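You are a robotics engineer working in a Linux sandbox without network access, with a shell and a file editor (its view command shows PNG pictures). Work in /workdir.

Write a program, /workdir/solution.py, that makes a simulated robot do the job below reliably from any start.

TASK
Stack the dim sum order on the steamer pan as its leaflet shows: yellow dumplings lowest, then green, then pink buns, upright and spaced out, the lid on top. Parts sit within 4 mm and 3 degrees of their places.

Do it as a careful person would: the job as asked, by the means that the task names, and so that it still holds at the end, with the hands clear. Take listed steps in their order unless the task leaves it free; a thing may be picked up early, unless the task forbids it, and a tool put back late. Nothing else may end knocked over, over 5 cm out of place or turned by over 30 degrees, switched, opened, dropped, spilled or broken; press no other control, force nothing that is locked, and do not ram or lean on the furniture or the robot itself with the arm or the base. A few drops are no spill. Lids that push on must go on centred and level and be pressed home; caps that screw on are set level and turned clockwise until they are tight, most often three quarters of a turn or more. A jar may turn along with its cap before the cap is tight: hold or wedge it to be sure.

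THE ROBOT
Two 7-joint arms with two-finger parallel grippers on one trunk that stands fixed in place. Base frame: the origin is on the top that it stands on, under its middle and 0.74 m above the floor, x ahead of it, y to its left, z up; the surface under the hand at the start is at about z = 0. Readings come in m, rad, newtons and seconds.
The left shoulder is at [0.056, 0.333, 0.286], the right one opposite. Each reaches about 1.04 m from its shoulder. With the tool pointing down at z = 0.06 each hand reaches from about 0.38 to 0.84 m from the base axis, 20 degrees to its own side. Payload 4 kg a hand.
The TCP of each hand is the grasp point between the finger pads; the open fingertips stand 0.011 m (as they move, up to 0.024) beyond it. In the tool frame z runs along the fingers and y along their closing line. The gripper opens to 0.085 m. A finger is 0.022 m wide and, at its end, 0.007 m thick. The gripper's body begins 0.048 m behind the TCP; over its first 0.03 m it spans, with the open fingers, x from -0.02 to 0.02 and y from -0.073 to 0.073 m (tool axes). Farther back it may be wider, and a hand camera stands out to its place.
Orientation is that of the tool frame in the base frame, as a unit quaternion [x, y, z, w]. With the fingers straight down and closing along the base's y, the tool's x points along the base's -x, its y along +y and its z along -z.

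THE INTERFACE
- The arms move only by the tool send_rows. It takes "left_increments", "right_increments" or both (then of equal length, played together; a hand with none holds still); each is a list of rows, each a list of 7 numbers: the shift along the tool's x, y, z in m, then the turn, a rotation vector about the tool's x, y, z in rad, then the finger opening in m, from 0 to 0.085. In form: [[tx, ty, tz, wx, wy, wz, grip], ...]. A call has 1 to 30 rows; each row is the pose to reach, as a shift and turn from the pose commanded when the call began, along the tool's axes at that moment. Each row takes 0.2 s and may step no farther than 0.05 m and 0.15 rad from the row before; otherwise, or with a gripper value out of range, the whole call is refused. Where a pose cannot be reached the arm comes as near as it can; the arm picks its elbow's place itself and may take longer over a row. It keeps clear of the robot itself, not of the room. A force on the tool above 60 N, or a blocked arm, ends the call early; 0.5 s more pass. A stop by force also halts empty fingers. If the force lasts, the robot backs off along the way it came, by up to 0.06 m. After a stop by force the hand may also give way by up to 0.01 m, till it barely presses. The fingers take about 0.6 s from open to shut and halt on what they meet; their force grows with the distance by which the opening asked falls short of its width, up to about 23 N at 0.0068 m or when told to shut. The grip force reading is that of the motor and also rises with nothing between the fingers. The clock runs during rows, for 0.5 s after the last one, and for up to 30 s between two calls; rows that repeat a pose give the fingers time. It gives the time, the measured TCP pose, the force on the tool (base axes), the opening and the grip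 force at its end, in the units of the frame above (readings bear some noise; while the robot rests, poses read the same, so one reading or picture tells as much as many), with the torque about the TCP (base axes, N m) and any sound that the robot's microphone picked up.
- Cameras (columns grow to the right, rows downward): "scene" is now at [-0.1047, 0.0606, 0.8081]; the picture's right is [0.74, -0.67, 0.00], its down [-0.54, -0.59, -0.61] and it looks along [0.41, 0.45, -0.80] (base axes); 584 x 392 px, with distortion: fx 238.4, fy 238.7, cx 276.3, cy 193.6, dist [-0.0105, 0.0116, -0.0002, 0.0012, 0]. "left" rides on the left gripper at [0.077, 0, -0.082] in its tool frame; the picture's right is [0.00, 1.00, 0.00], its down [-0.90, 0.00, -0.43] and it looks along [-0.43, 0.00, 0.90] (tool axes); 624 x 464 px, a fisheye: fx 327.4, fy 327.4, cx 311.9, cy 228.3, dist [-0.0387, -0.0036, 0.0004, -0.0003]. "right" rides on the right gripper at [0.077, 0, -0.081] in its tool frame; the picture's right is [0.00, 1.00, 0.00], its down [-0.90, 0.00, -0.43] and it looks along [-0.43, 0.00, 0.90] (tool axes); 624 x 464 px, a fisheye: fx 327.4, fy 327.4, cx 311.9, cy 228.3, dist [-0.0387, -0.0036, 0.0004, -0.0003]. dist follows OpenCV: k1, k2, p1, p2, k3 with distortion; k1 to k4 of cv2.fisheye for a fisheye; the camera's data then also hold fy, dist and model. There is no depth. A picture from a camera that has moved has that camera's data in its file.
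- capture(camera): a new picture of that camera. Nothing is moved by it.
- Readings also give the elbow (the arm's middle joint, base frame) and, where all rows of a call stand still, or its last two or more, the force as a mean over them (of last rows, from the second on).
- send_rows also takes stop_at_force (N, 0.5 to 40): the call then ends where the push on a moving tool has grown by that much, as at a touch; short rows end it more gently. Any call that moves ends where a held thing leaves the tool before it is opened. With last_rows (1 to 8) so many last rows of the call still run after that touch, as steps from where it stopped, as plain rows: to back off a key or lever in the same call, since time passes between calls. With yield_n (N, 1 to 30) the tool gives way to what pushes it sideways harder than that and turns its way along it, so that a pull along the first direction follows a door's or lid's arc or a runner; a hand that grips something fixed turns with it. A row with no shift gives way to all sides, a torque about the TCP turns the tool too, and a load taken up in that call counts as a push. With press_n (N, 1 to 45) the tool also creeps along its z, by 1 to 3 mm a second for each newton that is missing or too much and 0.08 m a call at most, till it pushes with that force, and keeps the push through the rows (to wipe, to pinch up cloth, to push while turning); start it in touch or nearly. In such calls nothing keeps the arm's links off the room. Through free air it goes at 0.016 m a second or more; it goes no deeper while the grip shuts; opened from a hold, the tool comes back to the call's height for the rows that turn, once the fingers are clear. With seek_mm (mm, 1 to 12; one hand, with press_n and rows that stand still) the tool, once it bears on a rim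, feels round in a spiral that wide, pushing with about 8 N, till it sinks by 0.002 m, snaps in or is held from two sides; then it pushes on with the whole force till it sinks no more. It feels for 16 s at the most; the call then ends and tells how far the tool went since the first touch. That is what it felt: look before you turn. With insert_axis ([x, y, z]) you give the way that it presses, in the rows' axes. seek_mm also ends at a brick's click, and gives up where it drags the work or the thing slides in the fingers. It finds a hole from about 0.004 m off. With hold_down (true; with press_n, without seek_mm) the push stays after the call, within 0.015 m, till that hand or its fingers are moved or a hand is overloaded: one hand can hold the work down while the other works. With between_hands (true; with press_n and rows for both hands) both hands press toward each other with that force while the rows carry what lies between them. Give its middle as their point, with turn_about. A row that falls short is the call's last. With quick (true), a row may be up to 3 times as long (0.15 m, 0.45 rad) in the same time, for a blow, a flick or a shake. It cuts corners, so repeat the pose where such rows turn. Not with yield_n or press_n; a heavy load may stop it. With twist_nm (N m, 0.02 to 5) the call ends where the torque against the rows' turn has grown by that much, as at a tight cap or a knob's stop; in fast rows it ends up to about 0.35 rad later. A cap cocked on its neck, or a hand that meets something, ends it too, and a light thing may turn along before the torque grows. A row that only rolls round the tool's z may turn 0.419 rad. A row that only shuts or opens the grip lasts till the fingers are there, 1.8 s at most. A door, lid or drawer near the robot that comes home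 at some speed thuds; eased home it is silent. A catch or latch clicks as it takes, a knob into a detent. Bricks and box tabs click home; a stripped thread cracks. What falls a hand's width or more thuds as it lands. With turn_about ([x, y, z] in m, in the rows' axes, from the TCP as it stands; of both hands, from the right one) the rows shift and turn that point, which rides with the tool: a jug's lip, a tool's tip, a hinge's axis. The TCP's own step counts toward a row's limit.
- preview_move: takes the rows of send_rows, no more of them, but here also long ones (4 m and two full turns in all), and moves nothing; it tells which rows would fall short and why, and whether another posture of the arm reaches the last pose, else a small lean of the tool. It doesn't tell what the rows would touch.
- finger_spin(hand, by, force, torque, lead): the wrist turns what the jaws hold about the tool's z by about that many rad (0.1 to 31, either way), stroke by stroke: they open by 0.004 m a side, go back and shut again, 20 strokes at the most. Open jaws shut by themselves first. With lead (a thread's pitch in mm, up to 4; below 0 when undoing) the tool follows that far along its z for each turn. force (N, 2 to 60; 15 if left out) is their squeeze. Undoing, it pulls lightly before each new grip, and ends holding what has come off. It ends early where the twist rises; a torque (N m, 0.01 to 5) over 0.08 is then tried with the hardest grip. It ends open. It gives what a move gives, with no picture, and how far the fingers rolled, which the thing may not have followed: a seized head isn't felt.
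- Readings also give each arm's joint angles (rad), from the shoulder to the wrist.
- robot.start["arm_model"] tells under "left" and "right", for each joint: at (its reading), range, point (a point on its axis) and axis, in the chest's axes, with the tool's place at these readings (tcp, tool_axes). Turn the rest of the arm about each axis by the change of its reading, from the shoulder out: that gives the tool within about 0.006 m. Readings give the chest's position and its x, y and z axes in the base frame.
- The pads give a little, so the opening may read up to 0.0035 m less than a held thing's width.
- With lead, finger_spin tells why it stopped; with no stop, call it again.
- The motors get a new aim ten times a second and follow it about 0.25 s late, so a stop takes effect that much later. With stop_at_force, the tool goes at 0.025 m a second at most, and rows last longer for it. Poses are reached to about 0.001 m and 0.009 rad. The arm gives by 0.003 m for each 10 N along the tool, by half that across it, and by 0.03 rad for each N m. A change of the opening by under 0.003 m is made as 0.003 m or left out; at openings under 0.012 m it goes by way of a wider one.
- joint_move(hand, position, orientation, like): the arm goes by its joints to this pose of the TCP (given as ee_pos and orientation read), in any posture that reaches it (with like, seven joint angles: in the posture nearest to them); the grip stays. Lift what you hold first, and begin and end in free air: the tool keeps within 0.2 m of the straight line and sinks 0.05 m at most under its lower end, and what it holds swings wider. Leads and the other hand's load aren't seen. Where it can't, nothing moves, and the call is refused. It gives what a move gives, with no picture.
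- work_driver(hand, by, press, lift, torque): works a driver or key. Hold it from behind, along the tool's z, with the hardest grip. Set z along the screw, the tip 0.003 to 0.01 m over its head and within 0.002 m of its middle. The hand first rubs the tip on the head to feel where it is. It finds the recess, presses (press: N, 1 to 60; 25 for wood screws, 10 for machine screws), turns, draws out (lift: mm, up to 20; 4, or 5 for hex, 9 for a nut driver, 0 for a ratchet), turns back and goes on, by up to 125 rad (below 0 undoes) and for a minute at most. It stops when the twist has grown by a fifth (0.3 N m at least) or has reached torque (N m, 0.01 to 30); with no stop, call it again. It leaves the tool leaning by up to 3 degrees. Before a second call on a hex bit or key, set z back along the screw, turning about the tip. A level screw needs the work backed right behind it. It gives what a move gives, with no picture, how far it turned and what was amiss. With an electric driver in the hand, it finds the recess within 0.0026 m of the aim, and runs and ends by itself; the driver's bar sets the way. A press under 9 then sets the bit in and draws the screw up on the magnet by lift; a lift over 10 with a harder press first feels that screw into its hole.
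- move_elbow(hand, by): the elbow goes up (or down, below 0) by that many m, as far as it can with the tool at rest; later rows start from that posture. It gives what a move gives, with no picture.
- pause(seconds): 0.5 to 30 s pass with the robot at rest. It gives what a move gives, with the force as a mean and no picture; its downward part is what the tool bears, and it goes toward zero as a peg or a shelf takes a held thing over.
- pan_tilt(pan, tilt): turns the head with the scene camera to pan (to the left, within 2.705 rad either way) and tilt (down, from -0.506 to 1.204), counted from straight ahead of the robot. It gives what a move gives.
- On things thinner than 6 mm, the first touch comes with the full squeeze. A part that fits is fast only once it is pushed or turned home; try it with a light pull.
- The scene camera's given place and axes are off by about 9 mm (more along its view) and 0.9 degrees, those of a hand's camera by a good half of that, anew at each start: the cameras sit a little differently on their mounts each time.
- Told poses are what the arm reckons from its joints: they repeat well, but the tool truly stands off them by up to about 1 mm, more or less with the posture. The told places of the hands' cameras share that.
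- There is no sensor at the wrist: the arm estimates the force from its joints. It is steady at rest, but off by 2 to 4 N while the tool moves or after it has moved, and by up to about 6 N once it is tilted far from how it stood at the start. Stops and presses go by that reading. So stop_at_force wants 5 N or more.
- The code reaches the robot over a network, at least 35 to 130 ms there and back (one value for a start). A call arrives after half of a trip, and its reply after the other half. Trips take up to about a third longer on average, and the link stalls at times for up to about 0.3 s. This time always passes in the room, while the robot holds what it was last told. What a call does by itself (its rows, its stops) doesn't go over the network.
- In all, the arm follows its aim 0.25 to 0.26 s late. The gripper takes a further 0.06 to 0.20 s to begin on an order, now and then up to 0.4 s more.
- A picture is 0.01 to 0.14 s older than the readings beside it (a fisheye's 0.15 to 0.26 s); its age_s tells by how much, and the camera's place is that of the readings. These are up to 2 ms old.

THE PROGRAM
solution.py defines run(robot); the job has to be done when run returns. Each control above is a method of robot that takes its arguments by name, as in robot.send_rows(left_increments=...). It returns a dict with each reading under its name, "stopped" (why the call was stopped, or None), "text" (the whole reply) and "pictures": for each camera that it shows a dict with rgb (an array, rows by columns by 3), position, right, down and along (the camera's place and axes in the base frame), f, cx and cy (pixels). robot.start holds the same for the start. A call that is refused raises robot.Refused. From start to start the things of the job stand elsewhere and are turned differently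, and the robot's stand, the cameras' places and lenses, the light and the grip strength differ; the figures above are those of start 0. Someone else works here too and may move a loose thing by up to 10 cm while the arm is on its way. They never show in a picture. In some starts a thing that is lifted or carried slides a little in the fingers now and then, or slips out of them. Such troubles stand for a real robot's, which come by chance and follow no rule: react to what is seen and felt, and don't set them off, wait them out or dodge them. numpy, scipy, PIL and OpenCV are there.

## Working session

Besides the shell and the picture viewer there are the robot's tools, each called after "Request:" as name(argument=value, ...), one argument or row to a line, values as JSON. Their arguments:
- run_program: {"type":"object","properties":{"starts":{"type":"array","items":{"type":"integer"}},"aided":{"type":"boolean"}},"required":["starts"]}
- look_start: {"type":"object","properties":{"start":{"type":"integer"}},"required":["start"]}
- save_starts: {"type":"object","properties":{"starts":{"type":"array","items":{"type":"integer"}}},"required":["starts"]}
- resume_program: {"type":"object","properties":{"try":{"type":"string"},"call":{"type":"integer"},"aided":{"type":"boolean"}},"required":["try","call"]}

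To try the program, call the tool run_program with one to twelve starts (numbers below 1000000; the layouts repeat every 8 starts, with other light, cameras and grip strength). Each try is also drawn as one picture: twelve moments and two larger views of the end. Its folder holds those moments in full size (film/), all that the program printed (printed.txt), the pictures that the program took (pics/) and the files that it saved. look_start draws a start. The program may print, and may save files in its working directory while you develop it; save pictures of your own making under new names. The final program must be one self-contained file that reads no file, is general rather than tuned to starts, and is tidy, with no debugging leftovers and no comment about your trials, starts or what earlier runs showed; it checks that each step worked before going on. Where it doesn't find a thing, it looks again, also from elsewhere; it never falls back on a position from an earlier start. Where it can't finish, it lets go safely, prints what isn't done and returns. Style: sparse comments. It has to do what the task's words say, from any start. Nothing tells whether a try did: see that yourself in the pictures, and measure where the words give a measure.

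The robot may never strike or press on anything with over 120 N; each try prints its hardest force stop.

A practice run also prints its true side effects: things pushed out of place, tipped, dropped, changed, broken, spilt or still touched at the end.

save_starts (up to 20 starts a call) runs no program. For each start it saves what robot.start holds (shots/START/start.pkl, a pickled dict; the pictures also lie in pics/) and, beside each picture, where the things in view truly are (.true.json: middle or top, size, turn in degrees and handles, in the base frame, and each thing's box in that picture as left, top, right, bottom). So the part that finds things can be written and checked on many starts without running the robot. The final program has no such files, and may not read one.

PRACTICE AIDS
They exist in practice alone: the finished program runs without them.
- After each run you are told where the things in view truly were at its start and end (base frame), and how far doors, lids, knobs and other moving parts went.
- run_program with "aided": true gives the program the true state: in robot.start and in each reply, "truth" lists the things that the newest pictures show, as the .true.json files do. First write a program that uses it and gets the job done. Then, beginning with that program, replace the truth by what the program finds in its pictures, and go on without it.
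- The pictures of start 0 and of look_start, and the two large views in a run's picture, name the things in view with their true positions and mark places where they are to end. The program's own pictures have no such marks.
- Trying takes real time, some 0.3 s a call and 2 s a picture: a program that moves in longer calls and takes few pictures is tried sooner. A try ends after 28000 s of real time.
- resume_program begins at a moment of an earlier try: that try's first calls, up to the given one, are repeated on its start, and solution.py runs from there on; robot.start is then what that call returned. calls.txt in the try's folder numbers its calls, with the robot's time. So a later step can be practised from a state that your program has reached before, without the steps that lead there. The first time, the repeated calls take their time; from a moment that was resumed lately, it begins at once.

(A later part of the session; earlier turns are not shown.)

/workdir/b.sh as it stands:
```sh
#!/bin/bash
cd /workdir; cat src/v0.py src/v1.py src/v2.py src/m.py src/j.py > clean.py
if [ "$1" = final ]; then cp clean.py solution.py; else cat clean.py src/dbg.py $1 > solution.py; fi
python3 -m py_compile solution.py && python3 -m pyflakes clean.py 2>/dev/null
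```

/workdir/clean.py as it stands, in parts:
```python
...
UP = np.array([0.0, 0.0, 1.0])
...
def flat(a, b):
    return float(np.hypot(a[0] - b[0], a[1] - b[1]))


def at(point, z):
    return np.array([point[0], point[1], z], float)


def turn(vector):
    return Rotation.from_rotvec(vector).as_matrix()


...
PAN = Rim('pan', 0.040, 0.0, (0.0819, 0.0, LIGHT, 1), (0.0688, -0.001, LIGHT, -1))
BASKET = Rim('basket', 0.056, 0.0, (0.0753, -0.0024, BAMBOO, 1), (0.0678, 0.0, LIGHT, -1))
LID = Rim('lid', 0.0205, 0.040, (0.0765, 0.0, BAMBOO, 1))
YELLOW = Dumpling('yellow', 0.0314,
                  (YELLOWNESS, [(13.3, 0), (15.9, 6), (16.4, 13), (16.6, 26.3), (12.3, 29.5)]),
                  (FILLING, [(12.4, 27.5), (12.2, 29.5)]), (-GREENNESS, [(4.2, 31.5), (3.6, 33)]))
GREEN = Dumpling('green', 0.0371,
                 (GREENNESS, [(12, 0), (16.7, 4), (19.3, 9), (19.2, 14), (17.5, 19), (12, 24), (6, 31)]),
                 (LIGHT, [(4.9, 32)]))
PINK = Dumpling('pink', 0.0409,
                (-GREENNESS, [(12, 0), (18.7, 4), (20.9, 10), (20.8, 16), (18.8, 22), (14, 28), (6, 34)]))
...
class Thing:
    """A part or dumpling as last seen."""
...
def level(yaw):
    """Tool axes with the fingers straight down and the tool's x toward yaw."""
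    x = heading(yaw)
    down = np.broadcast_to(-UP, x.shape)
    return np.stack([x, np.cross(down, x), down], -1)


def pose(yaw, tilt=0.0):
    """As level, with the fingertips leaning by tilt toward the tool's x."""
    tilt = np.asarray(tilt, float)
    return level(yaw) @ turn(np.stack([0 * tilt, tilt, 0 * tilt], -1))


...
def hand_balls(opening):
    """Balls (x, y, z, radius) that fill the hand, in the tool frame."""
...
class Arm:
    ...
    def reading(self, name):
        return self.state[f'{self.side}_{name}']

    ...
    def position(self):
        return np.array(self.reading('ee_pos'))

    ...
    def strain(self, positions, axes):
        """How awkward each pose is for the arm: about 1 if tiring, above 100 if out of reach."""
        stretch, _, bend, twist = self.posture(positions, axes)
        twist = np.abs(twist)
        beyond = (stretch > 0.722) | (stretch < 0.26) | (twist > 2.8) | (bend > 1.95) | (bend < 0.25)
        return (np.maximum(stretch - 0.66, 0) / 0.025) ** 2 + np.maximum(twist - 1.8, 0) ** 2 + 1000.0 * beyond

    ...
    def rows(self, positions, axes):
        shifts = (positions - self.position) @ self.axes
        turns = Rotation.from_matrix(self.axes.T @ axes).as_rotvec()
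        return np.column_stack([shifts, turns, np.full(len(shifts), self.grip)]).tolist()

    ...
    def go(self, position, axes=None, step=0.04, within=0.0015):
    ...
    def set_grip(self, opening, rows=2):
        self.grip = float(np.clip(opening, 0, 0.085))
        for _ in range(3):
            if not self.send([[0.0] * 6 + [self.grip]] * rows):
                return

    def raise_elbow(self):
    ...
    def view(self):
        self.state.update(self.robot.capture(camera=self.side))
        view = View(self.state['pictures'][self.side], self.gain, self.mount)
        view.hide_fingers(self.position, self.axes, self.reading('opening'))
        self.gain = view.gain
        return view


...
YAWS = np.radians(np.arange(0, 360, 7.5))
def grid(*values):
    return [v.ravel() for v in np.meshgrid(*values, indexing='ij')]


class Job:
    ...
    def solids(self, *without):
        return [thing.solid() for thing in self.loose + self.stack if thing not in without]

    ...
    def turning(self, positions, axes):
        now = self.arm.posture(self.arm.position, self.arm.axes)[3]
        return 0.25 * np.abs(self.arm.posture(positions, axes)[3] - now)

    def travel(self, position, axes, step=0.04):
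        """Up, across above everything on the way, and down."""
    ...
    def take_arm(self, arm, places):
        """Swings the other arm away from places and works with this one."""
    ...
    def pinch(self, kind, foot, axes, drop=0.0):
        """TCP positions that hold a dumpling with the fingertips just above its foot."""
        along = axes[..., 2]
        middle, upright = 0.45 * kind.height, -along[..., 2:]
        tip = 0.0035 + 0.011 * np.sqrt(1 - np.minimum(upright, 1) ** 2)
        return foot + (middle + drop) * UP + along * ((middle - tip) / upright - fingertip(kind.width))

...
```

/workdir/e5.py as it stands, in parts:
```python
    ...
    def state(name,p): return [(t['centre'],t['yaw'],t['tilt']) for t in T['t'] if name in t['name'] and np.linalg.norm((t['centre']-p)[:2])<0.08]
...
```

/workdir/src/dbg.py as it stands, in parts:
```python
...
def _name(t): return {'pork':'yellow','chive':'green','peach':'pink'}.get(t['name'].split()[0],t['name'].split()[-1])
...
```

```bash
cd /workdir && cut -c1-210 runs/005_start3/printed.txt; echo; cut -c1-210 runs/006_start3/printed.txt; echo; cut -c1-200 runs/009_start10/printed.txt; cat runs/010_start10/printed.txt | cut -c1-250
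```

```text
R t 3.9 p [ 0.5002 -0.3301  0.3502] err [ 0.2 -0.1  0.2] rot [ 4. -0.  0.] F [0.2, 0.8, -0.5] op 0.0853 gf 0.1 q [-0.21  0.32 -0.3   1.34  0.09  1.49  3.06]
time_s: 3.9
left_ee_pos: [0.4505, 0.4902, 0.3079]
left_orientation: [0.0, 1.0, 0.0, 0.0]
left_contact_force: [0.0, -0.1, 0.0]
left_ft_torque: [0.01, 0.01, 0.01]
left_opening: 0.0853
left_grip_force: 0.1
left_joint angles: [0.124, 0.316, 0.71, 1.543, -0.209, 1.36, -2.534]
left_elbow: [0.194, 0.32, 0.685]
right_ee_pos: [0.5002, -0.3301, 0.3502]
right_orientation: [0.0, 1.0, 0.002, 0.0]
right_contact_force: [0.2, 0.8, -0.5]
right_ft_torque: [-0.21, 0.06, 0.07]
right_opening: 0.0853
right_grip_force: 0.1
right_joint angles: [-0.206, 0.325, -0.295, 1.344, 0.091, 1.487, 3.061]
right_elbow: [0.1879, -0.363, 0.6849]
right joints allow a turn about the tool's z of: [6.283, 0.0]
chest position: [0.0001, -0.0, 0.286]
chest axes: [[1.0, 0.0, 0.0], [0.0, 1.0, 0.0], [0.0, 0.0, 1.0]]
head pan, tilt: [0.552, 0.801]
dict_keys(['stopped', 'text', 'time_s', 'left_ee_pos', 'left_orientation', 'left_contact_force', 'left_ft_torque', 'left_opening', 'left_grip_force', 'left_joint angles', 'left_elbow', 'right_ee_pos', 'right_or
view t 8.7 p [0.5503 0.7316 0.1978] err [-0.1 -0.3 -0.2] rot [-0.7  1.9  2.3] F [1.0, -0.5, 0.8] op 0.0853 gf 0.1 q [-0.64  0.88  0.14  0.85 -0.11  1.43  0.04]
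view t 10.4 p [0.5347 0.7186 0.1185] err [ 0.1 -0.   0.5] rot [-0.7  1.9  4.2] F [0.4, -0.1, 1.1] op 0.0853 gf 0.1 q [-0.63  0.88  0.13  1.1  -0.11  1.17  0.05]
view t 14.1 p [0.5748 0.7194 0.1484] err [-0.2 -0.   0.4] rot [-0.9 -1.8 -2.7] F [0.0, 1.0, -0.8] op 0.0853 gf 0.1 q [-0.48  0.96  0.46  0.89 -0.38  1.36 -1.36]
view t 20.6 p [0.5444 0.7599 0.1483] err [ 0.2 -0.   0.3] rot [ 0.1 -4.5  2.2] F [1.5, 1.2, 0.9] op 0.0853 gf 0.1 q [-0.79  0.96 -0.18  0.86  0.14  1.33  1.55]
view t 23.3 p [0.5637 0.7518 0.1977] err [-0.4 -0.1 -0.3] rot [-3.3 -2.3  1. ] F [0.3, -1.1, -2.0] op 0.0853 gf 0.0 q [-0.8   0.98 -0.36  0.68  0.3   1.52  2.48]
view t 27.2 p [0.5154 0.4664 0.3275] err [-0.1 -0.5 -0.5] rot [ 3.8 -2.4 -0.3] F [-1.1, 0.8, 0.2] op 0.0853 gf 0.1 q [-0.34  0.4  -0.08  1.29  0.03  1.45  0.47]
view t 29.5 p [0.4409 0.5759 0.1684] err [-0.2 -0.   0.4] rot [ 2.4 -3.8 -1.7] F [1.3, -1.1, -0.3] op 0.0853 gf 0.1 q [-0.54  0.48  0.05  1.7  -0.03  0.96  0.4 ]
view t 31.9 p [0.5712 0.4554 0.1683] err [ 0.1 -0.1  0.3] rot [ 4.2 -1.6 -1.7] F [-0.3, 0.6, -1.1] op 0.0853 gf 0.0 q [-0.22  0.63  0.04  1.43 -0.02  1.08  0.06]
[{'name': 'steamer pan', 'centre': [0.596, 0.461, 0.032], 'size': [0.164, 0.164, 0.04], 'yaw': 80.0, 'tilt': 0, 'foot_top_z': [0.012, 0.052]}]
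view t 35.6 p [0.6006 0.4408 0.17  ] err [-0.  -0.4  0. ] rot [ 0.6 -5.6  1.8] F [1.4, 0.9, -0.3] op 0.0853 gf 0.0 q [ 0.04  0.7   0.44  1.34 -0.3   1.16 -1.37]
view t 39.5 p [0.4068 0.379  0.1576] err [ 0.3  0.  -0.4] rot [ 0. -4.  4.] F [1.5, 0.7, 0.3] op 0.0853 gf 0.0 q [-0.14  0.3   0.    2.05 -0.    0.79  0.14]
view t 43.2 p [0.4321 0.3531 0.158 ] err [ 0.1 -0.4 -0. ] rot [ 2.8 -5.7 -2. ] F [-0.1, 0.2, 0.4] op 0.0853 gf 0.1 q [ 0.2   0.35  0.35  1.99 -0.16  0.83 -1.34]
over t 47.2 p [0.4199 0.3095 0.1202] err [ 0.1 -0.1  0.2] rot [ 2.  -0.2 -1.7] F [1.5, 0.3, 2.0] op 0.0295 gf 0.1 q [-0.03  0.4  -0.11  2.06  0.07  0.68  0.05]
down t 48.9 p [0.4198 0.3093 0.0682] err [ 0.  -0.3  0.2] rot [ 1.8 -2.2  0.3] F [2.0, 0.6, 1.6] op 0.0295 gf 0.1 q [-0.01  0.52 -0.09  2.12  0.09  0.51  0.03]
shut t 50.8 p [0.4198 0.3093 0.0682] err [ 0.  -0.3  0.2] rot [0.  0.  0.3] F [1.9, 0.8, 1.7] op 0.0069 gf 42.9 q [-0.01  0.52 -0.09  2.12  0.09  0.51  0.03]
lift t 52.9 p [0.4203 0.3093 0.1603] err [ 0.5 -0.3  0.3] rot [-0.2 -2.   0.3] F [1.4, 1.5, -3.4] op 0.0069 gf 42.8 q [-0.04  0.32 -0.12  2.    0.05  0.82  0.07]
[{'name': 'dim sum basket', 'centre': [0.574, 0.185, 0.04], 'size': [0.148, 0.148, 0.056], 'yaw': 80.0, 'tilt': 0, 'foot_top_z': [0.012, 0.068]}, {'name': 'dim sum basket', 'centre': [0.401, 0.207, 0.04], 'size
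carry t 55.2 p [0.5833 0.3914 0.16  ] err [-0.5 -0.2  0. ] rot [0.  0.  0.3] F [-0.2, -0.1, -1.4] op 0.0069 gf 42.9 q [-0.16  0.65 -0.08  1.44  0.05  1.06  0.26]
[{'name': 'dim sum basket', 'centre': [0.574, 0.185, 0.04], 'size': [0.148, 0.148, 0.056], 'yaw': 80.0, 'tilt': 0, 'foot_top_z': [0.012, 0.068]}, {'name': 'dim sum basket', 'centre': [0.401, 0.207, 0.04], 'size
low t 56.7 p [0.5836 0.3914 0.1147] err [-0.2 -0.2 -0.3] rot [0.  0.  0.3] F [0.3, 0.5, 0.7] op 0.0069 gf 43.0 q [-0.16  0.7  -0.07  1.49  0.06  0.95  0.25]
[{'name': 'dim sum basket', 'centre': [0.574, 0.185, 0.04], 'size': [0.148, 0.148, 0.056], 'yaw': 80.0, 'tilt': 0, 'foot_top_z': [0.012, 0.068]}, {'name': 'dim sum basket', 'centre': [0.401, 0.207, 0.04], 'size
stopped stopped in row 11 (left hand): the force on the tool changed by as much as was asked; the commanded pose now lies on the row's line, as far along as the tool got
touch t 59.6 p [0.5837 0.3916 0.1012] err [0. 0. 0.] rot [0. 0. 0.] F [1.9, -0.8, 1.5] op 0.0069 gf 42.8 q [-0.16  0.72 -0.07  1.5   0.06  0.92  0.25]
[{'name': 'dim sum basket', 'centre': [0.574, 0.185, 0.04], 'size': [0.148, 0.148, 0.056], 'yaw': 80.0, 'tilt': 0, 'foot_top_z': [0.012, 0.068]}, {'name': 'dim sum basket', 'centre': [0.401, 0.207, 0.04], 'size
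open t 61.3 p [0.5837 0.3916 0.1011] err [ 0.   0.  -0.1] rot [0. 0. 0.] F [2.0, -0.8, 0.9] op 0.0248 gf 0.1 q [-0.16  0.72 -0.07  1.5   0.06  0.92  0.25]
[{'name': 'dim sum basket', 'centre': [0.574, 0.185, 0.04], 'size': [0.148, 0.148, 0.056], 'yaw': 80.0, 'tilt': 0, 'foot_top_z': [0.012, 0.068]}, {'name': 'dim sum basket', 'centre': [0.401, 0.207, 0.04], 'size
view t 65.5 p [0.5716 0.4555 0.2101] err [ 0.5 -0.4  0.1] rot [ 2.4 -3.8  0.3] F [0.8, -0.5, -0.6] op 0.0853 gf 0.2 q [-0.23  0.59  0.03  1.36 -0.01  1.19  0.05]
[{'name': 'dim sum basket', 'centre': [0.574, 0.185, 0.04], 'size': [0.148, 0.148, 0.056], 'yaw': 80.0, 'tilt': 0, 'foot_top_z': [0.012, 0.068]}, {'name': 'dim sum basket', 'centre': [0.401, 0.207, 0.04], 'size

at 0.458 0.731 0.033 0.0428 0.0 [1.2, 1.0, 1.3]
 d 0 ask 0.033 (0.0328, 0.0) (0.0328, 0.0) ([0.458, 0.731, 0.03], -130.0, 0, [0.033, 0.031, 0.028])
 d 1 ask 0.032 (0.0321, 0.0) (0.0321, 0.1) ([0.458, 0.73, 0.05], -130.0, 0, [0.033, 0.031, 0.028])
 d 1.5 ask 0.0315 (0.0323, 0.6) (0.0323, 0.6) ([0.458, 0.731, 0.05], -130.0, 0, [0.033, 0.031, 0.028])
 d 2 ask 0.031 (0.0316, 0.5) (0.0316, 0.9) ([0.458, 0.73, 0.05], -130.0, 0, [0.033, 0.031, 0.028])
stopped stopped in row 4 (left hand): the held thing left the tool; the commanded pose is now the measured one
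 d 2.5 ask 0.0305 (0.0308, 1.1) (0.0308, 1.4) ([0.459, 0.731, 0.05], -130.0, 0, [0.033, 0.031, 0.028])
 end ([0.459, 0.731, 0.03], -130.0, 0, [0.033, 0.031, 0.028])
at 0.58 0.709 0.039 0.0496 0.0 [0.2, -0.2, 2.4]
 d 0 ask 0.039 (0.0396, 0.1) (0.0396, 0.0) ([0.58, 0.709, 0.032], 130.0, 0, [0.039, 0.037, 0.031])
 d 1 ask 0.038 (0.0388, 0.5) (0.0388, 0.5) ([0.581, 0.709, 0.052], 130.0, 0, [0.039, 0.037, 0.031])
 d 1.5 ask 0.0375 (0.0379, 0.4) (0.0379, 0.3) ([0.581, 0.709, 0.051], 130.0, 0, [0.039, 0.037, 0.031])
 d 2 ask 0.037 (0.0372, 0.8) (0.0372, 1.3) ([0.581, 0.709, 0.051], 130.0, 0, [0.039, 0.037, 0.031])
stopped stopped in row 4 (left hand): the held thing left the tool; the commanded pose is now the measured one
 d 2.5 ask 0.0365 (0.0379, 0.0) (0.0379, 0.1) ([0.581, 0.709, 0.032], 130.0, 0, [0.039, 0.037, 0.031])
 end ([0.581, 0.709, 0.032], 130.0, 0, [0.039, 0.037, 0.031])
at 0.519 0.72 0.043 0.0532 0.1 [1.8, -1.0, 1.9]
 d 0 ask 0.043 (0.0433, 0.1) (0.0433, 0.1) ([0.519, 0.72, 0.034], 130.0, 0, [0.043, 0.041, 0.035])
 d 1 ask 0.042 (0.042, 0.9) (0.042, 0.4) ([0.52, 0.72, 0.054], 130.0, 0, [0.043, 0.041, 0.035])
 d 1.5 ask 0.0415 (0.0424, 0.0) (0.0424, 0.1) ([0.52, 0.72, 0.054], 130.0, 0, [0.043, 0.041, 0.035])
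 d 2 ask 0.041 (0.0416, 0.6) (0.0416, 0.5) ([0.52, 0.72, 0.054], 130.0, 0, [0.043, 0.041, 0.035])
 d 2.5 ask 0.0405 (0.0407, 0.7) (0.0407, 0.4) ([0.52, 0.719, 0.054], 130.0, 0, [0.043, 0.041, 0.035])
 end ([0.52, 0.72, 0.034], 130.0, 0, [0.043, 0.041, 0.035])
at 0.594 0.781 0.033 0.0435 0.1 [1.0, 1.4, 0.3]
 d 3 ask 0.03 (0.0308, 1.1) (0.0308, 1.3) ([0.594, 0.781, 0.05], -180.0, 0, [0.033, 0.031, 0.028])
 d 4 ask 0.029 (0.0293, 0.9) (0.0293, 1.3) ([0.593, 0.781, 0.05], -180.0, 0, [0.033, 0.031, 0.028])
 d 5 ask 0.028 (0.0284, 1.8) (0.0284, 1.7) ([0.593, 0.781, 0.05], -180.0, 0, [0.033, 0.031, 0.028])
 end ([0.594, 0.781, 0.03], -180.0, 0, [0.033, 0.031, 0.028])
at 0.472 0.803 0.039 0.0496 0.0 [0.4, 0.4, 0.0]
 d 3 ask 0.036 (0.0368, 0.7) (0.0368, 0.7) ([0.472, 0.803, 0.051], -180.0, 0, [0.039, 0.037, 0.031])
 d 4 ask 0.035 (0.034, 1.4) (0.034, 1.0) ([0.472, 0.802, 0.051], -180.0, 0, [0.039, 0.037, 0.031])
stopped stopped in row 4 (left hand): the held thing left the tool; the commanded pose is now the measured one
 d 5 ask 0.034 (0.0344, 1.6) (0.0344, 1.1) ([0.472, 0.803, 0.051], -180.0, 0, [0.039, 0.037, 0.031])
 d 7 ask 0.032 (0.0323, 2.4) (0.0323, 3.3) ([0.473, 0.803, 0.051], -180.0, 0, [0.039, 0.037, 0.031])
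 end ([0.472, 0.803, 0.032], -180.0, 0, [0.039, 0.037, 0.031])
at 0.533 0.792 0.043 0.0532 0.1 [0.2, -0.3, 0.0]
 d 3 ask 0.04 (0.0405, 0.0) (0.0405, 0.0) ([0.533, 0.792, 0.053], 180.0, 0, [0.043, 0.041, 0.035])
 d 4 ask 0.039 (0.0377, 1.4) (0.0377, 0.7) ([0.533, 0.792, 0.053], -180.0, 0, [0.043, 0.041, 0.035])
stopped stopped in row 4 (left hand): the held thing left the tool; the commanded pose is now the measured one
 d 6 ask 0.037 (0.0368, 1.7) (0.0368, 2.2) ([0.533, 0.792, 0.053], -180.0, 0, [0.043, 0.041, 0.035])
 d 10 ask 0.033 (0.0336, 5.2) (0.0336, 5.2) ([0.533, 0.792, 0.053], -180.0, 0, [0.043, 0.041, 0.035])
 d 43 ask -0.0 (0.0148, 42.7) (0.0148, 42.7) ([0.533, 0.792, 0.051], -180.0, 0, [0.043, 0.041, 0.035])
 end ([0.533, 0.792, 0.034], -180.0, 0, [0.043, 0.041, 0.035])
[{'name': 'peach bun', 'centre': [0.641, 0.697, 0.034], 'size': [0.043, 0.041, 0.035], 'yaw': 80.0, 'tilt': 0, 'foot_top_z': [0.016, 0.051]}, {'name': 'peach bun', 'centre': [0.52, 0.72, 0.034], 'size': [0.043,

pork dumpling [0.619 0.747 0.03 ]
   jump2.5 S!30.9/0.0 0.2 0.1 0.6 lift 0.5 [([0, 0, 0], 0, 0), ([0, 0, 12], 0, 0), ([0, 0, 0], -1, 0)]
   steps2.5 36.7/0.1 34.0/0.0 30.4/0.7 0.2 0.4 0.7 lift 0.0 [([0, 0, 0], 0, 0), ([0, -1, 12], 0, 0), ([0, -1, 0], 0, 0)]
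   steps4 35.3/0.0 31.9/0.0 28.8/1.5 1.9 1.3 0.8 lift 0.8 [([0, 0, 0], -1, 0), ([0, 0, 12], -1, 0), ([1, 0, 0], -3, 0)]
   jump4 S!29.2/0.0 0.3 1.1 0.3 lift 0.6 [([0, -1, 0], -1, 0), ([0, 0, 13], -1, 0), ([0, -1, 0], -2, 0)]
   steps6 36.3/0.0 33.6/0.1 30.4/0.4 26.9/1.3 1.5 2.2 1.1 lift 1.1 [([0, -1, 0], 1, 0), ([0, -1, 12], 1, 0), ([0, -1, 0], 1, 0)]
pork dumpling [0.482 0.701 0.03 ]
   jump2.5 30.0/0.6 1.6 1.8 1.6 lift 1.1 [([0, 0, 0], 0, 0), ([1, 0, 12], 0, 0), ([1, 0, 0], 0, 0)]
   steps2.5 36.7/0.0 33.6/0.1 30.4/1.9 1.4 1.6 1.5 lift 1.3 [([0, 0, 0], 0, 0), ([-1, -1, 12], 0, 0), ([-1, -1, 0], 0, 0)]
   steps4 35.7/0.0 31.9/0.1 S!29.6/0.2 0.9 1.2 0.6 lift 0.5 [([0, 0, 0], 0, 0), ([0, 0, 12], 0, 0), ([0, 0, 0], 0, 0)]
   jump4 29.2/1.2 0.8 1.4 0.5 lift 0.5 [([1, 0, 0], 0, 0), ([0, 0, 12], 0, 0), ([1, 0, 0], 0, 0)]
   steps6 35.9/0.1 32.8/0.1 30.4/0.5 S!27.5/0.1 0.5 0.7 0.5 lift 0.5 [([-1, -1, 0], 0, 0), ([0, 0, 13], 0, 0), ([0, 0, 0], 0, 0)]
chive dumpling [0.604 0.675 0.032]
   jump2.5 S!36.7/0.3 0.2 0.1 0.4 lift 0.1 [([0, -1, 0], 1, 0), ([0, 0, 13], 1, 0), ([0, -1, 0], 1, 0)]
   steps2.5 42.8/0.1 39.7/0.1 S!39.3/0.0 0.3 0.5 0.8 lift 0.1 [([1, 0, 0], 1, 0), ([1, 0, 12], 1, 0), ([1, 0, 0], 1, 0)]
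stopped stopped in row 3 (left hand): the held thing left the tool; the commanded pose is now the measured one
   steps4 41.6/0.1 38.4/0.0 34.4/2.4 1.9 2.0 1.8 lift 1.2 [([0, 0, 0], 0, 0), ([0, 0, 11], 0, 0), ([0, 0, 0], 1, 0)]
   jump4 35.3/1.7 1.7 1.3 1.3 lift 0.9 [([0, 0, 0], 0, 0), ([0, 0, 12], 0, 0), ([0, 0, 0], 0, 0)]
   steps6 42.8/0.1 38.9/0.1 36.3/1.1 S!35.7/0.1 1.8 1.9 1.0 lift 1.3 [([0, 0, 0], 0, 0), ([0, 0, 12], 0, 0), ([0, 0, 0], 0, 0)]
chive dumpling [0.498 0.773 0.032]
   jump2.5 36.7/0.4 0.5 0.1 0.5 lift 1.0 [([0, -1, 0], -1, 0), ([0, -1, 12], -1, 0), ([1, 0, 0], -2, 0)]
   steps2.5 42.8/0.0 39.7/0.1 S!36.7/0.6 0.3 0.9 0.5 lift 0.2 [([0, 0, 0], 1, 0), ([0, 0, 12], 1, 0), ([-1, -1, 0], 1, 0)]
   steps4 41.2/0.1 38.4/0.1 35.3/1.9 1.9 1.4 1.4 lift 0.8 [([0, 0, 0], 0, 0), ([0, 0, 11], 0, 0), ([0, 0, 0], -1, 0)]
   jump4 35.3/0.9 1.1 1.7 1.2 lift 1.1 [([0, 0, 0], 0, 0), ([0, 0, 11], 0, 0), ([0, 0, 0], 0, 0)]
   steps6 42.0/0.0 39.3/0.1 36.3/0.7 S!34.0/3.1 0.8 1.3 1.2 lift 1.3 [([0, 0, 0], 0, 0), ([0, 0, 11], 0, 0), ([0, 0, 0], -2, 0)]
peach bun [0.664 0.662 0.034]
   jump2.5 40.7/0.9 0.8 0.5 0.3 lift 0.8 [([1, -1, 0], 0, 0), ([1, -1, 11], 0, 0), ([1, -1, 0], 0, 0)]
   steps2.5 46.4/0.0 43.7/0.1 S!40.7/0.4 0.8 0.9 0.5 lift 1.0 [([0, 0, 0], 0, 0), ([0, 0, 12], 0, 0), ([1, 0, 0], -1, 0)]
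   steps4 45.6/0.1 42.4/0.0 38.0/2.7 2.8 2.5 2.4 lift 1.9 [([1, -1, 0], 0, 0), ([0, -1, 11], 0, 0), ([0, -1, 0], 0, 0)]
   jump4 S!41.2/0.2 0.0 1.8 1.3 lift 1.9 [([0, -1, 0], -1, 0), ([1, 0, 12], -1, 0), ([0, -1, 0], -2, 0)]
   steps6 46.4/0.1 43.7/0.0 39.9/1.3 S!39.3/4.0 2.2 2.0 2.2 lift 1.8 [([0, -1, 0], 0, 0), ([0, -1, 11], 0, 0), ([0, -1, 0], 0, 0)]
peach bun [0.543 0.688 0.034]
   jump2.5 S!42.0/0.1 5.9 0.4 0.1 lift 0.0 [([0, -1, 0], 0, 0), ([0, 0, 13], 1, 0), ([0, -1, 0], 1, 0)]
   steps2.5 46.0/0.1 43.3/0.1 40.7/0.6 0.8 0.6 0.3 lift 0.6 [([0, 0, 0], 0, 0), ([0, 0, 12], 0, 0), ([0, 0, 0], 0, 0)]
   steps4 45.1/0.0 42.4/0.1 39.3/0.7 1.0 1.4 1.0 lift 1.1 [([0, 0, 0], 0, 0), ([0, -1, 11], 0, 0), ([0, 0, 0], 0, 0)]
   jump4 39.7/1.2 0.8 1.0 1.0 lift 0.9 [([0, 0, 0], 0, 0), ([1, 0, 11], 0, 0), ([0, -1, 0], 0, 0)]
   steps6 46.0/0.1 43.3/0.0 40.3/0.2 S!38.9/2.9 2.3 2.0 2.0 lift 2.3 [([0, -1, 0], 1, 0), ([1, 0, 11], 1, 0), ([0, 0, 0], 1, 0)]
peach bun [0.558 0.76  0.034]
   jump2.5 40.7/0.2 0.7 0.8 0.0 lift 0.3 [([1, 0, 0], -1, 0), ([1, 0, 11], -1, 0), ([1, 0, 0], -1, 0)]
   steps2.5 46.4/0.0 43.7/0.0 S!40.7/0.1 0.1 0.3 0.3 lift 0.4 [([0, 0, 0], 0, 0), ([0, 0, 12], 0, 0), ([0, 0, 0], 0, 0)]
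   steps4 44.7/0.0 42.0/0.2 38.9/1.6 1.6 1.1 1.7 lift 1.6 [([0, 0, 0], 0, 0), ([0, 0, 11], 0, 0), ([1, 0, 0], 0, 0)]
   jump4 38.9/1.4 1.2 1.1 0.7 lift 0.6 [([0, -1, 0], -1, 0), ([-1, -1, 11], -1, 0), ([-1, -1, 0], -1, 0)]
   steps6 46.4/0.2 43.7/0.1 40.7/0.6 S!39.7/0.8 2.1 2.0 2.2 lift 1.8 [([1, 0, 0], 0, 0), ([1, 0, 12], 0, 0), ([1, 0, 0], -1, 0)]
2 pork  1.0 1.1/0.1 1.1/0.1<[-25, -20, -42],0> 1.1/0.2<[2, -1, -38],0> 1.1/0.2<[-40, -3, -40],0> LOST
3 pork  1.6 1.7/0.1 1.5/0.4 1.5/0.7<[66, 29, -40],180> LOST
5 chive 1.0 0.6/0.1<[0, 1, -41],0> 0.6/0.1<[1, -1, -39],0> 0.6/0.6 0.6/0.1<[0, -1, -41],0> 0.6/0.0<[0, 0, -40],0> 0.6/0.0<[-1, 1, -41],0> 0.1/0.3
6 chive 1.6 !1.4/0.1<[2, 0, 0],0> !1.0/0.1 1.8/0.4<[0, 2, -2],0> 1.4/0.9 1.4/0.2 1.4/0.1 1.0/0.5
stopped stopped in row 3 (left hand): the arm was blocked (upper arm on something outside); the commanded pose is now the measured one
7 peach 2.2 1.8/0.4 !1.8/0.4 1.8/0.1 1.8/0.1<[0, 2, -43],0> LOST
8 peach 1.0 1.0/0.2<[-3, 3, -41],0> 1.0/0.0<[2, -3, -40],0> 0.6/0.0<[-1, -1, -4],0> 0.6/0.2<[-2, -1, -3],0> 0.2/0.5<[-1, -2, -5],0> 1.4/0.0<[1, -1, -40],0> 1.0/0.5<[-1, 0, -4],1>
9 peach 1.6 -0.3/2.7<[3, 1, -43],0> LOST
strength 18.6
```

```bash
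cd /workdir && cat e7.py | head -80
```

```text
def run(robot):
    L=Arm(robot,'left'); hs=int(abs(L.p[0])*1e4)%3; rng=np.random.default_rng(1)
    L.move([L.p[0],L.p[1],0.35]); L.move([0.50,0.66,0.22],yaw=0.5,hold=1); r=robot.capture(camera='left')
    SH=np.array([.056,.333])
    food=[t for t in r['truth'] if ('dumpling' in t['name'] or 'bun' in t['name'])]
    def cur(t,p):
        ts=[u for u in L.last['truth'] if u['name']==t['name']]
        return min(ts,key=lambda u:np.linalg.norm(np.array(u['centre'][:2])-p[:2]))
    def rows(rs):
        L.last=robot.send_rows(left_increments=[[float(x) for x in r] for r in rs]); L.grip=rs[-1][6]
        if L.last['stopped']: L.sync()
        return '!' if L.last['stopped'] else ''
    for i,t in enumerate(food):
        D=t['size'][0]; p=np.array(t['centre']); d=[1.0,1.6,2.2][(i+hs)%3]*1e-3
        if np.linalg.norm(p[:2]-SH)>0.70: continue
        L.move([p[0],p[1],0.09],yaw=.3,grip=D+.009,hold=1); robot.capture(camera='left'); out=[]
        for k in range(7):
            L.move([p[0],p[1],0.043],yaw=rng.uniform(0,.7),v=.02,grip=D+.008)
            u=cur(t,p)
            s=rows([[0,0,0,0,0,0,D-d]]*2); s+=f"{(D-L['opening'])*1e3:.1f}/{L['grip_force']}"
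            s+=rows([[0,0,-.015,0,0,0,D-d],[0,0,-.04,0,0,0,D-d],[.035,0,-.04,0,0,0,D-d],[.035,.035,-.04,0,0,0,D-d],[0,0,-.04,0,0,0,D-d]])
            L.sync(); u2=cur(t,p); e=(np.array(u2['centre'])-u['centre']-(L.p-[p[0],p[1],.043]))*1e3
            if abs(e).max()>1.6 or u2['tilt']>1: s+=f'<{np.round(e).astype(int).tolist()},{u2["tilt"]}>'
            L.move([p[0],p[1],0.0432],tilt=0,v=.015); u3=cur(t,p); out.append(s)
            if np.linalg.norm(np.array(u3['centre'])-p)>0.004 or u3['tilt']>5: out.append('LOST'); break
            L.move(grip=D+.008); p=np.array(u3['centre'])
        print(i,t['name'][:5],d*1e3,' '.join(out))
        L.move([p[0],p[1],0.09],grip=D+.008)
    L.move(grip=0,hold=3); print('strength',L['grip_force'])
```

```bash
cd /workdir && cat > e8.py <<'E'

def run(robot):
    job=Job(robot); arm=job.arms[0]; rng=np.random.default_rng(int(abs(arm.position[0])*1e5))
    tr=robot.start['truth']; K={'yellow':YELLOW,'green':GREEN,'pink':PINK}
    job.take_arm(arm,[np.array([.55,.5,0])]); arm.go([.5,.62,.36],level(1.0),within=.02); arm.raise_elbow(); arm.view()
    tr=job.state['truth']
    for t in tr:
        n=_name(t); c=np.array(t['centre'])
        if n in K: job.loose.append(Thing(K[n],at(c,.016)))
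        elif n=='lid': job.loose.append(Thing(LID,at(c,.0325)))
        elif n=='basket': job.loose.append(Thing(BASKET,at(c,.068)))
        elif n=='pan': job.loose.append(Thing(PAN,at(c,.052)))
    foods=[t for t in job.loose if isinstance(t.shape,Dumpling)]; off=rng.integers(4); cnt={}
    def cur(k,p):
        ts=[u for u in job.state['truth'] if _name(u)==k.name]
        u=min(ts,key=lambda u:flat(u['centre'],p)); return np.array(u['centre'])-UP*u['size'][2]/2,u['tilt']
    stops=[]; old=Arm.send
    def send(self,rows,**k):
        r=old(self,rows,**k)
        if r: stops.append('c' if not any(rows[0][:6]) else 'M')
        return r
    Arm.send=send
    for i,f in enumerate(foods):
        k=f.shape; d=[2,3.5,5,6.5][(i+off)%4]*1e-3; cnt[k.name]=cnt.get(k.name,0)+1; out=[]
        yaws,leans=grid(YAWS,np.arange(0,.51,.05)); A=pose(yaws,leans); P=job.pinch(k,f.centre,A)
        cost=job.cost(P,A,hand_balls(k.width+.012),job.solids(f),.008)+job.turning(P,A)+arm.strain(P+.07*UP,A)+5*leans
        A=A[cost.argmin()]; arm.grip=k.width+.012
        job.travel(job.pinch(k,f.centre,A)+.06*UP,A); arm.view()
        for rep in range(4):
            c,tilt=cur(k,f.centre)
            if tilt>5 or abs(c[2]-.016)>.002: out.append('LOST'); break
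            f.centre=c; p=job.pinch(k,c+rng.normal(0,.0005,3)*[1,1,0],A); stops.clear()
            arm.grip=k.width+.012; arm.go(p,A,.012,within=.0007)
            if d<.003: arm.set_grip(k.width+.0025)
            elif d<.006: arm.set_grip(k.width-d+.0065); arm.set_grip(k.width-d+.0032)
            else: arm.set_grip(k.width+.0032); arm.set_grip(k.width); arm.set_grip(k.width-.0032)
            arm.set_grip(k.width-d); s='%.1f/%.1f'%((k.width-arm.reading('opening'))*1e3,arm.reading('grip_force'))
            arm.go(p+.05*UP,A,.012,within=.004); arm.go(p+[-.06,-.04,.09],turn(.3*UP)@A,.03,within=.004); arm.go(p+.012*UP,A,.03,within=.001)
            c2,t2=cur(k,c); e=(c2-c-(arm.position-p))*1e3
            if abs(e).max()>1.9 or t2>2: s+='<%s,%d>'%(np.round(e).astype(int).tolist(),t2)
            out.append(s+''.join(stops))
            if e[2]<-8 and (abs(e[:2]).max()>3 or t2>5): out.append('LOST'); arm.set_grip(k.width+.012); break
            arm.go(p+.0008*UP,A,.005,within=.001); arm.set_grip(k.width+.008)
        arm.go(arm.position+.06*UP,within=.004)
        print(k.name[0]+str(cnt[k.name]),d*1e3,' '.join(out))
    arm.set_grip(0,4); print('strength',arm.reading('grip_force'))
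E
./b.sh e8.py
```

```text
(no output)
```

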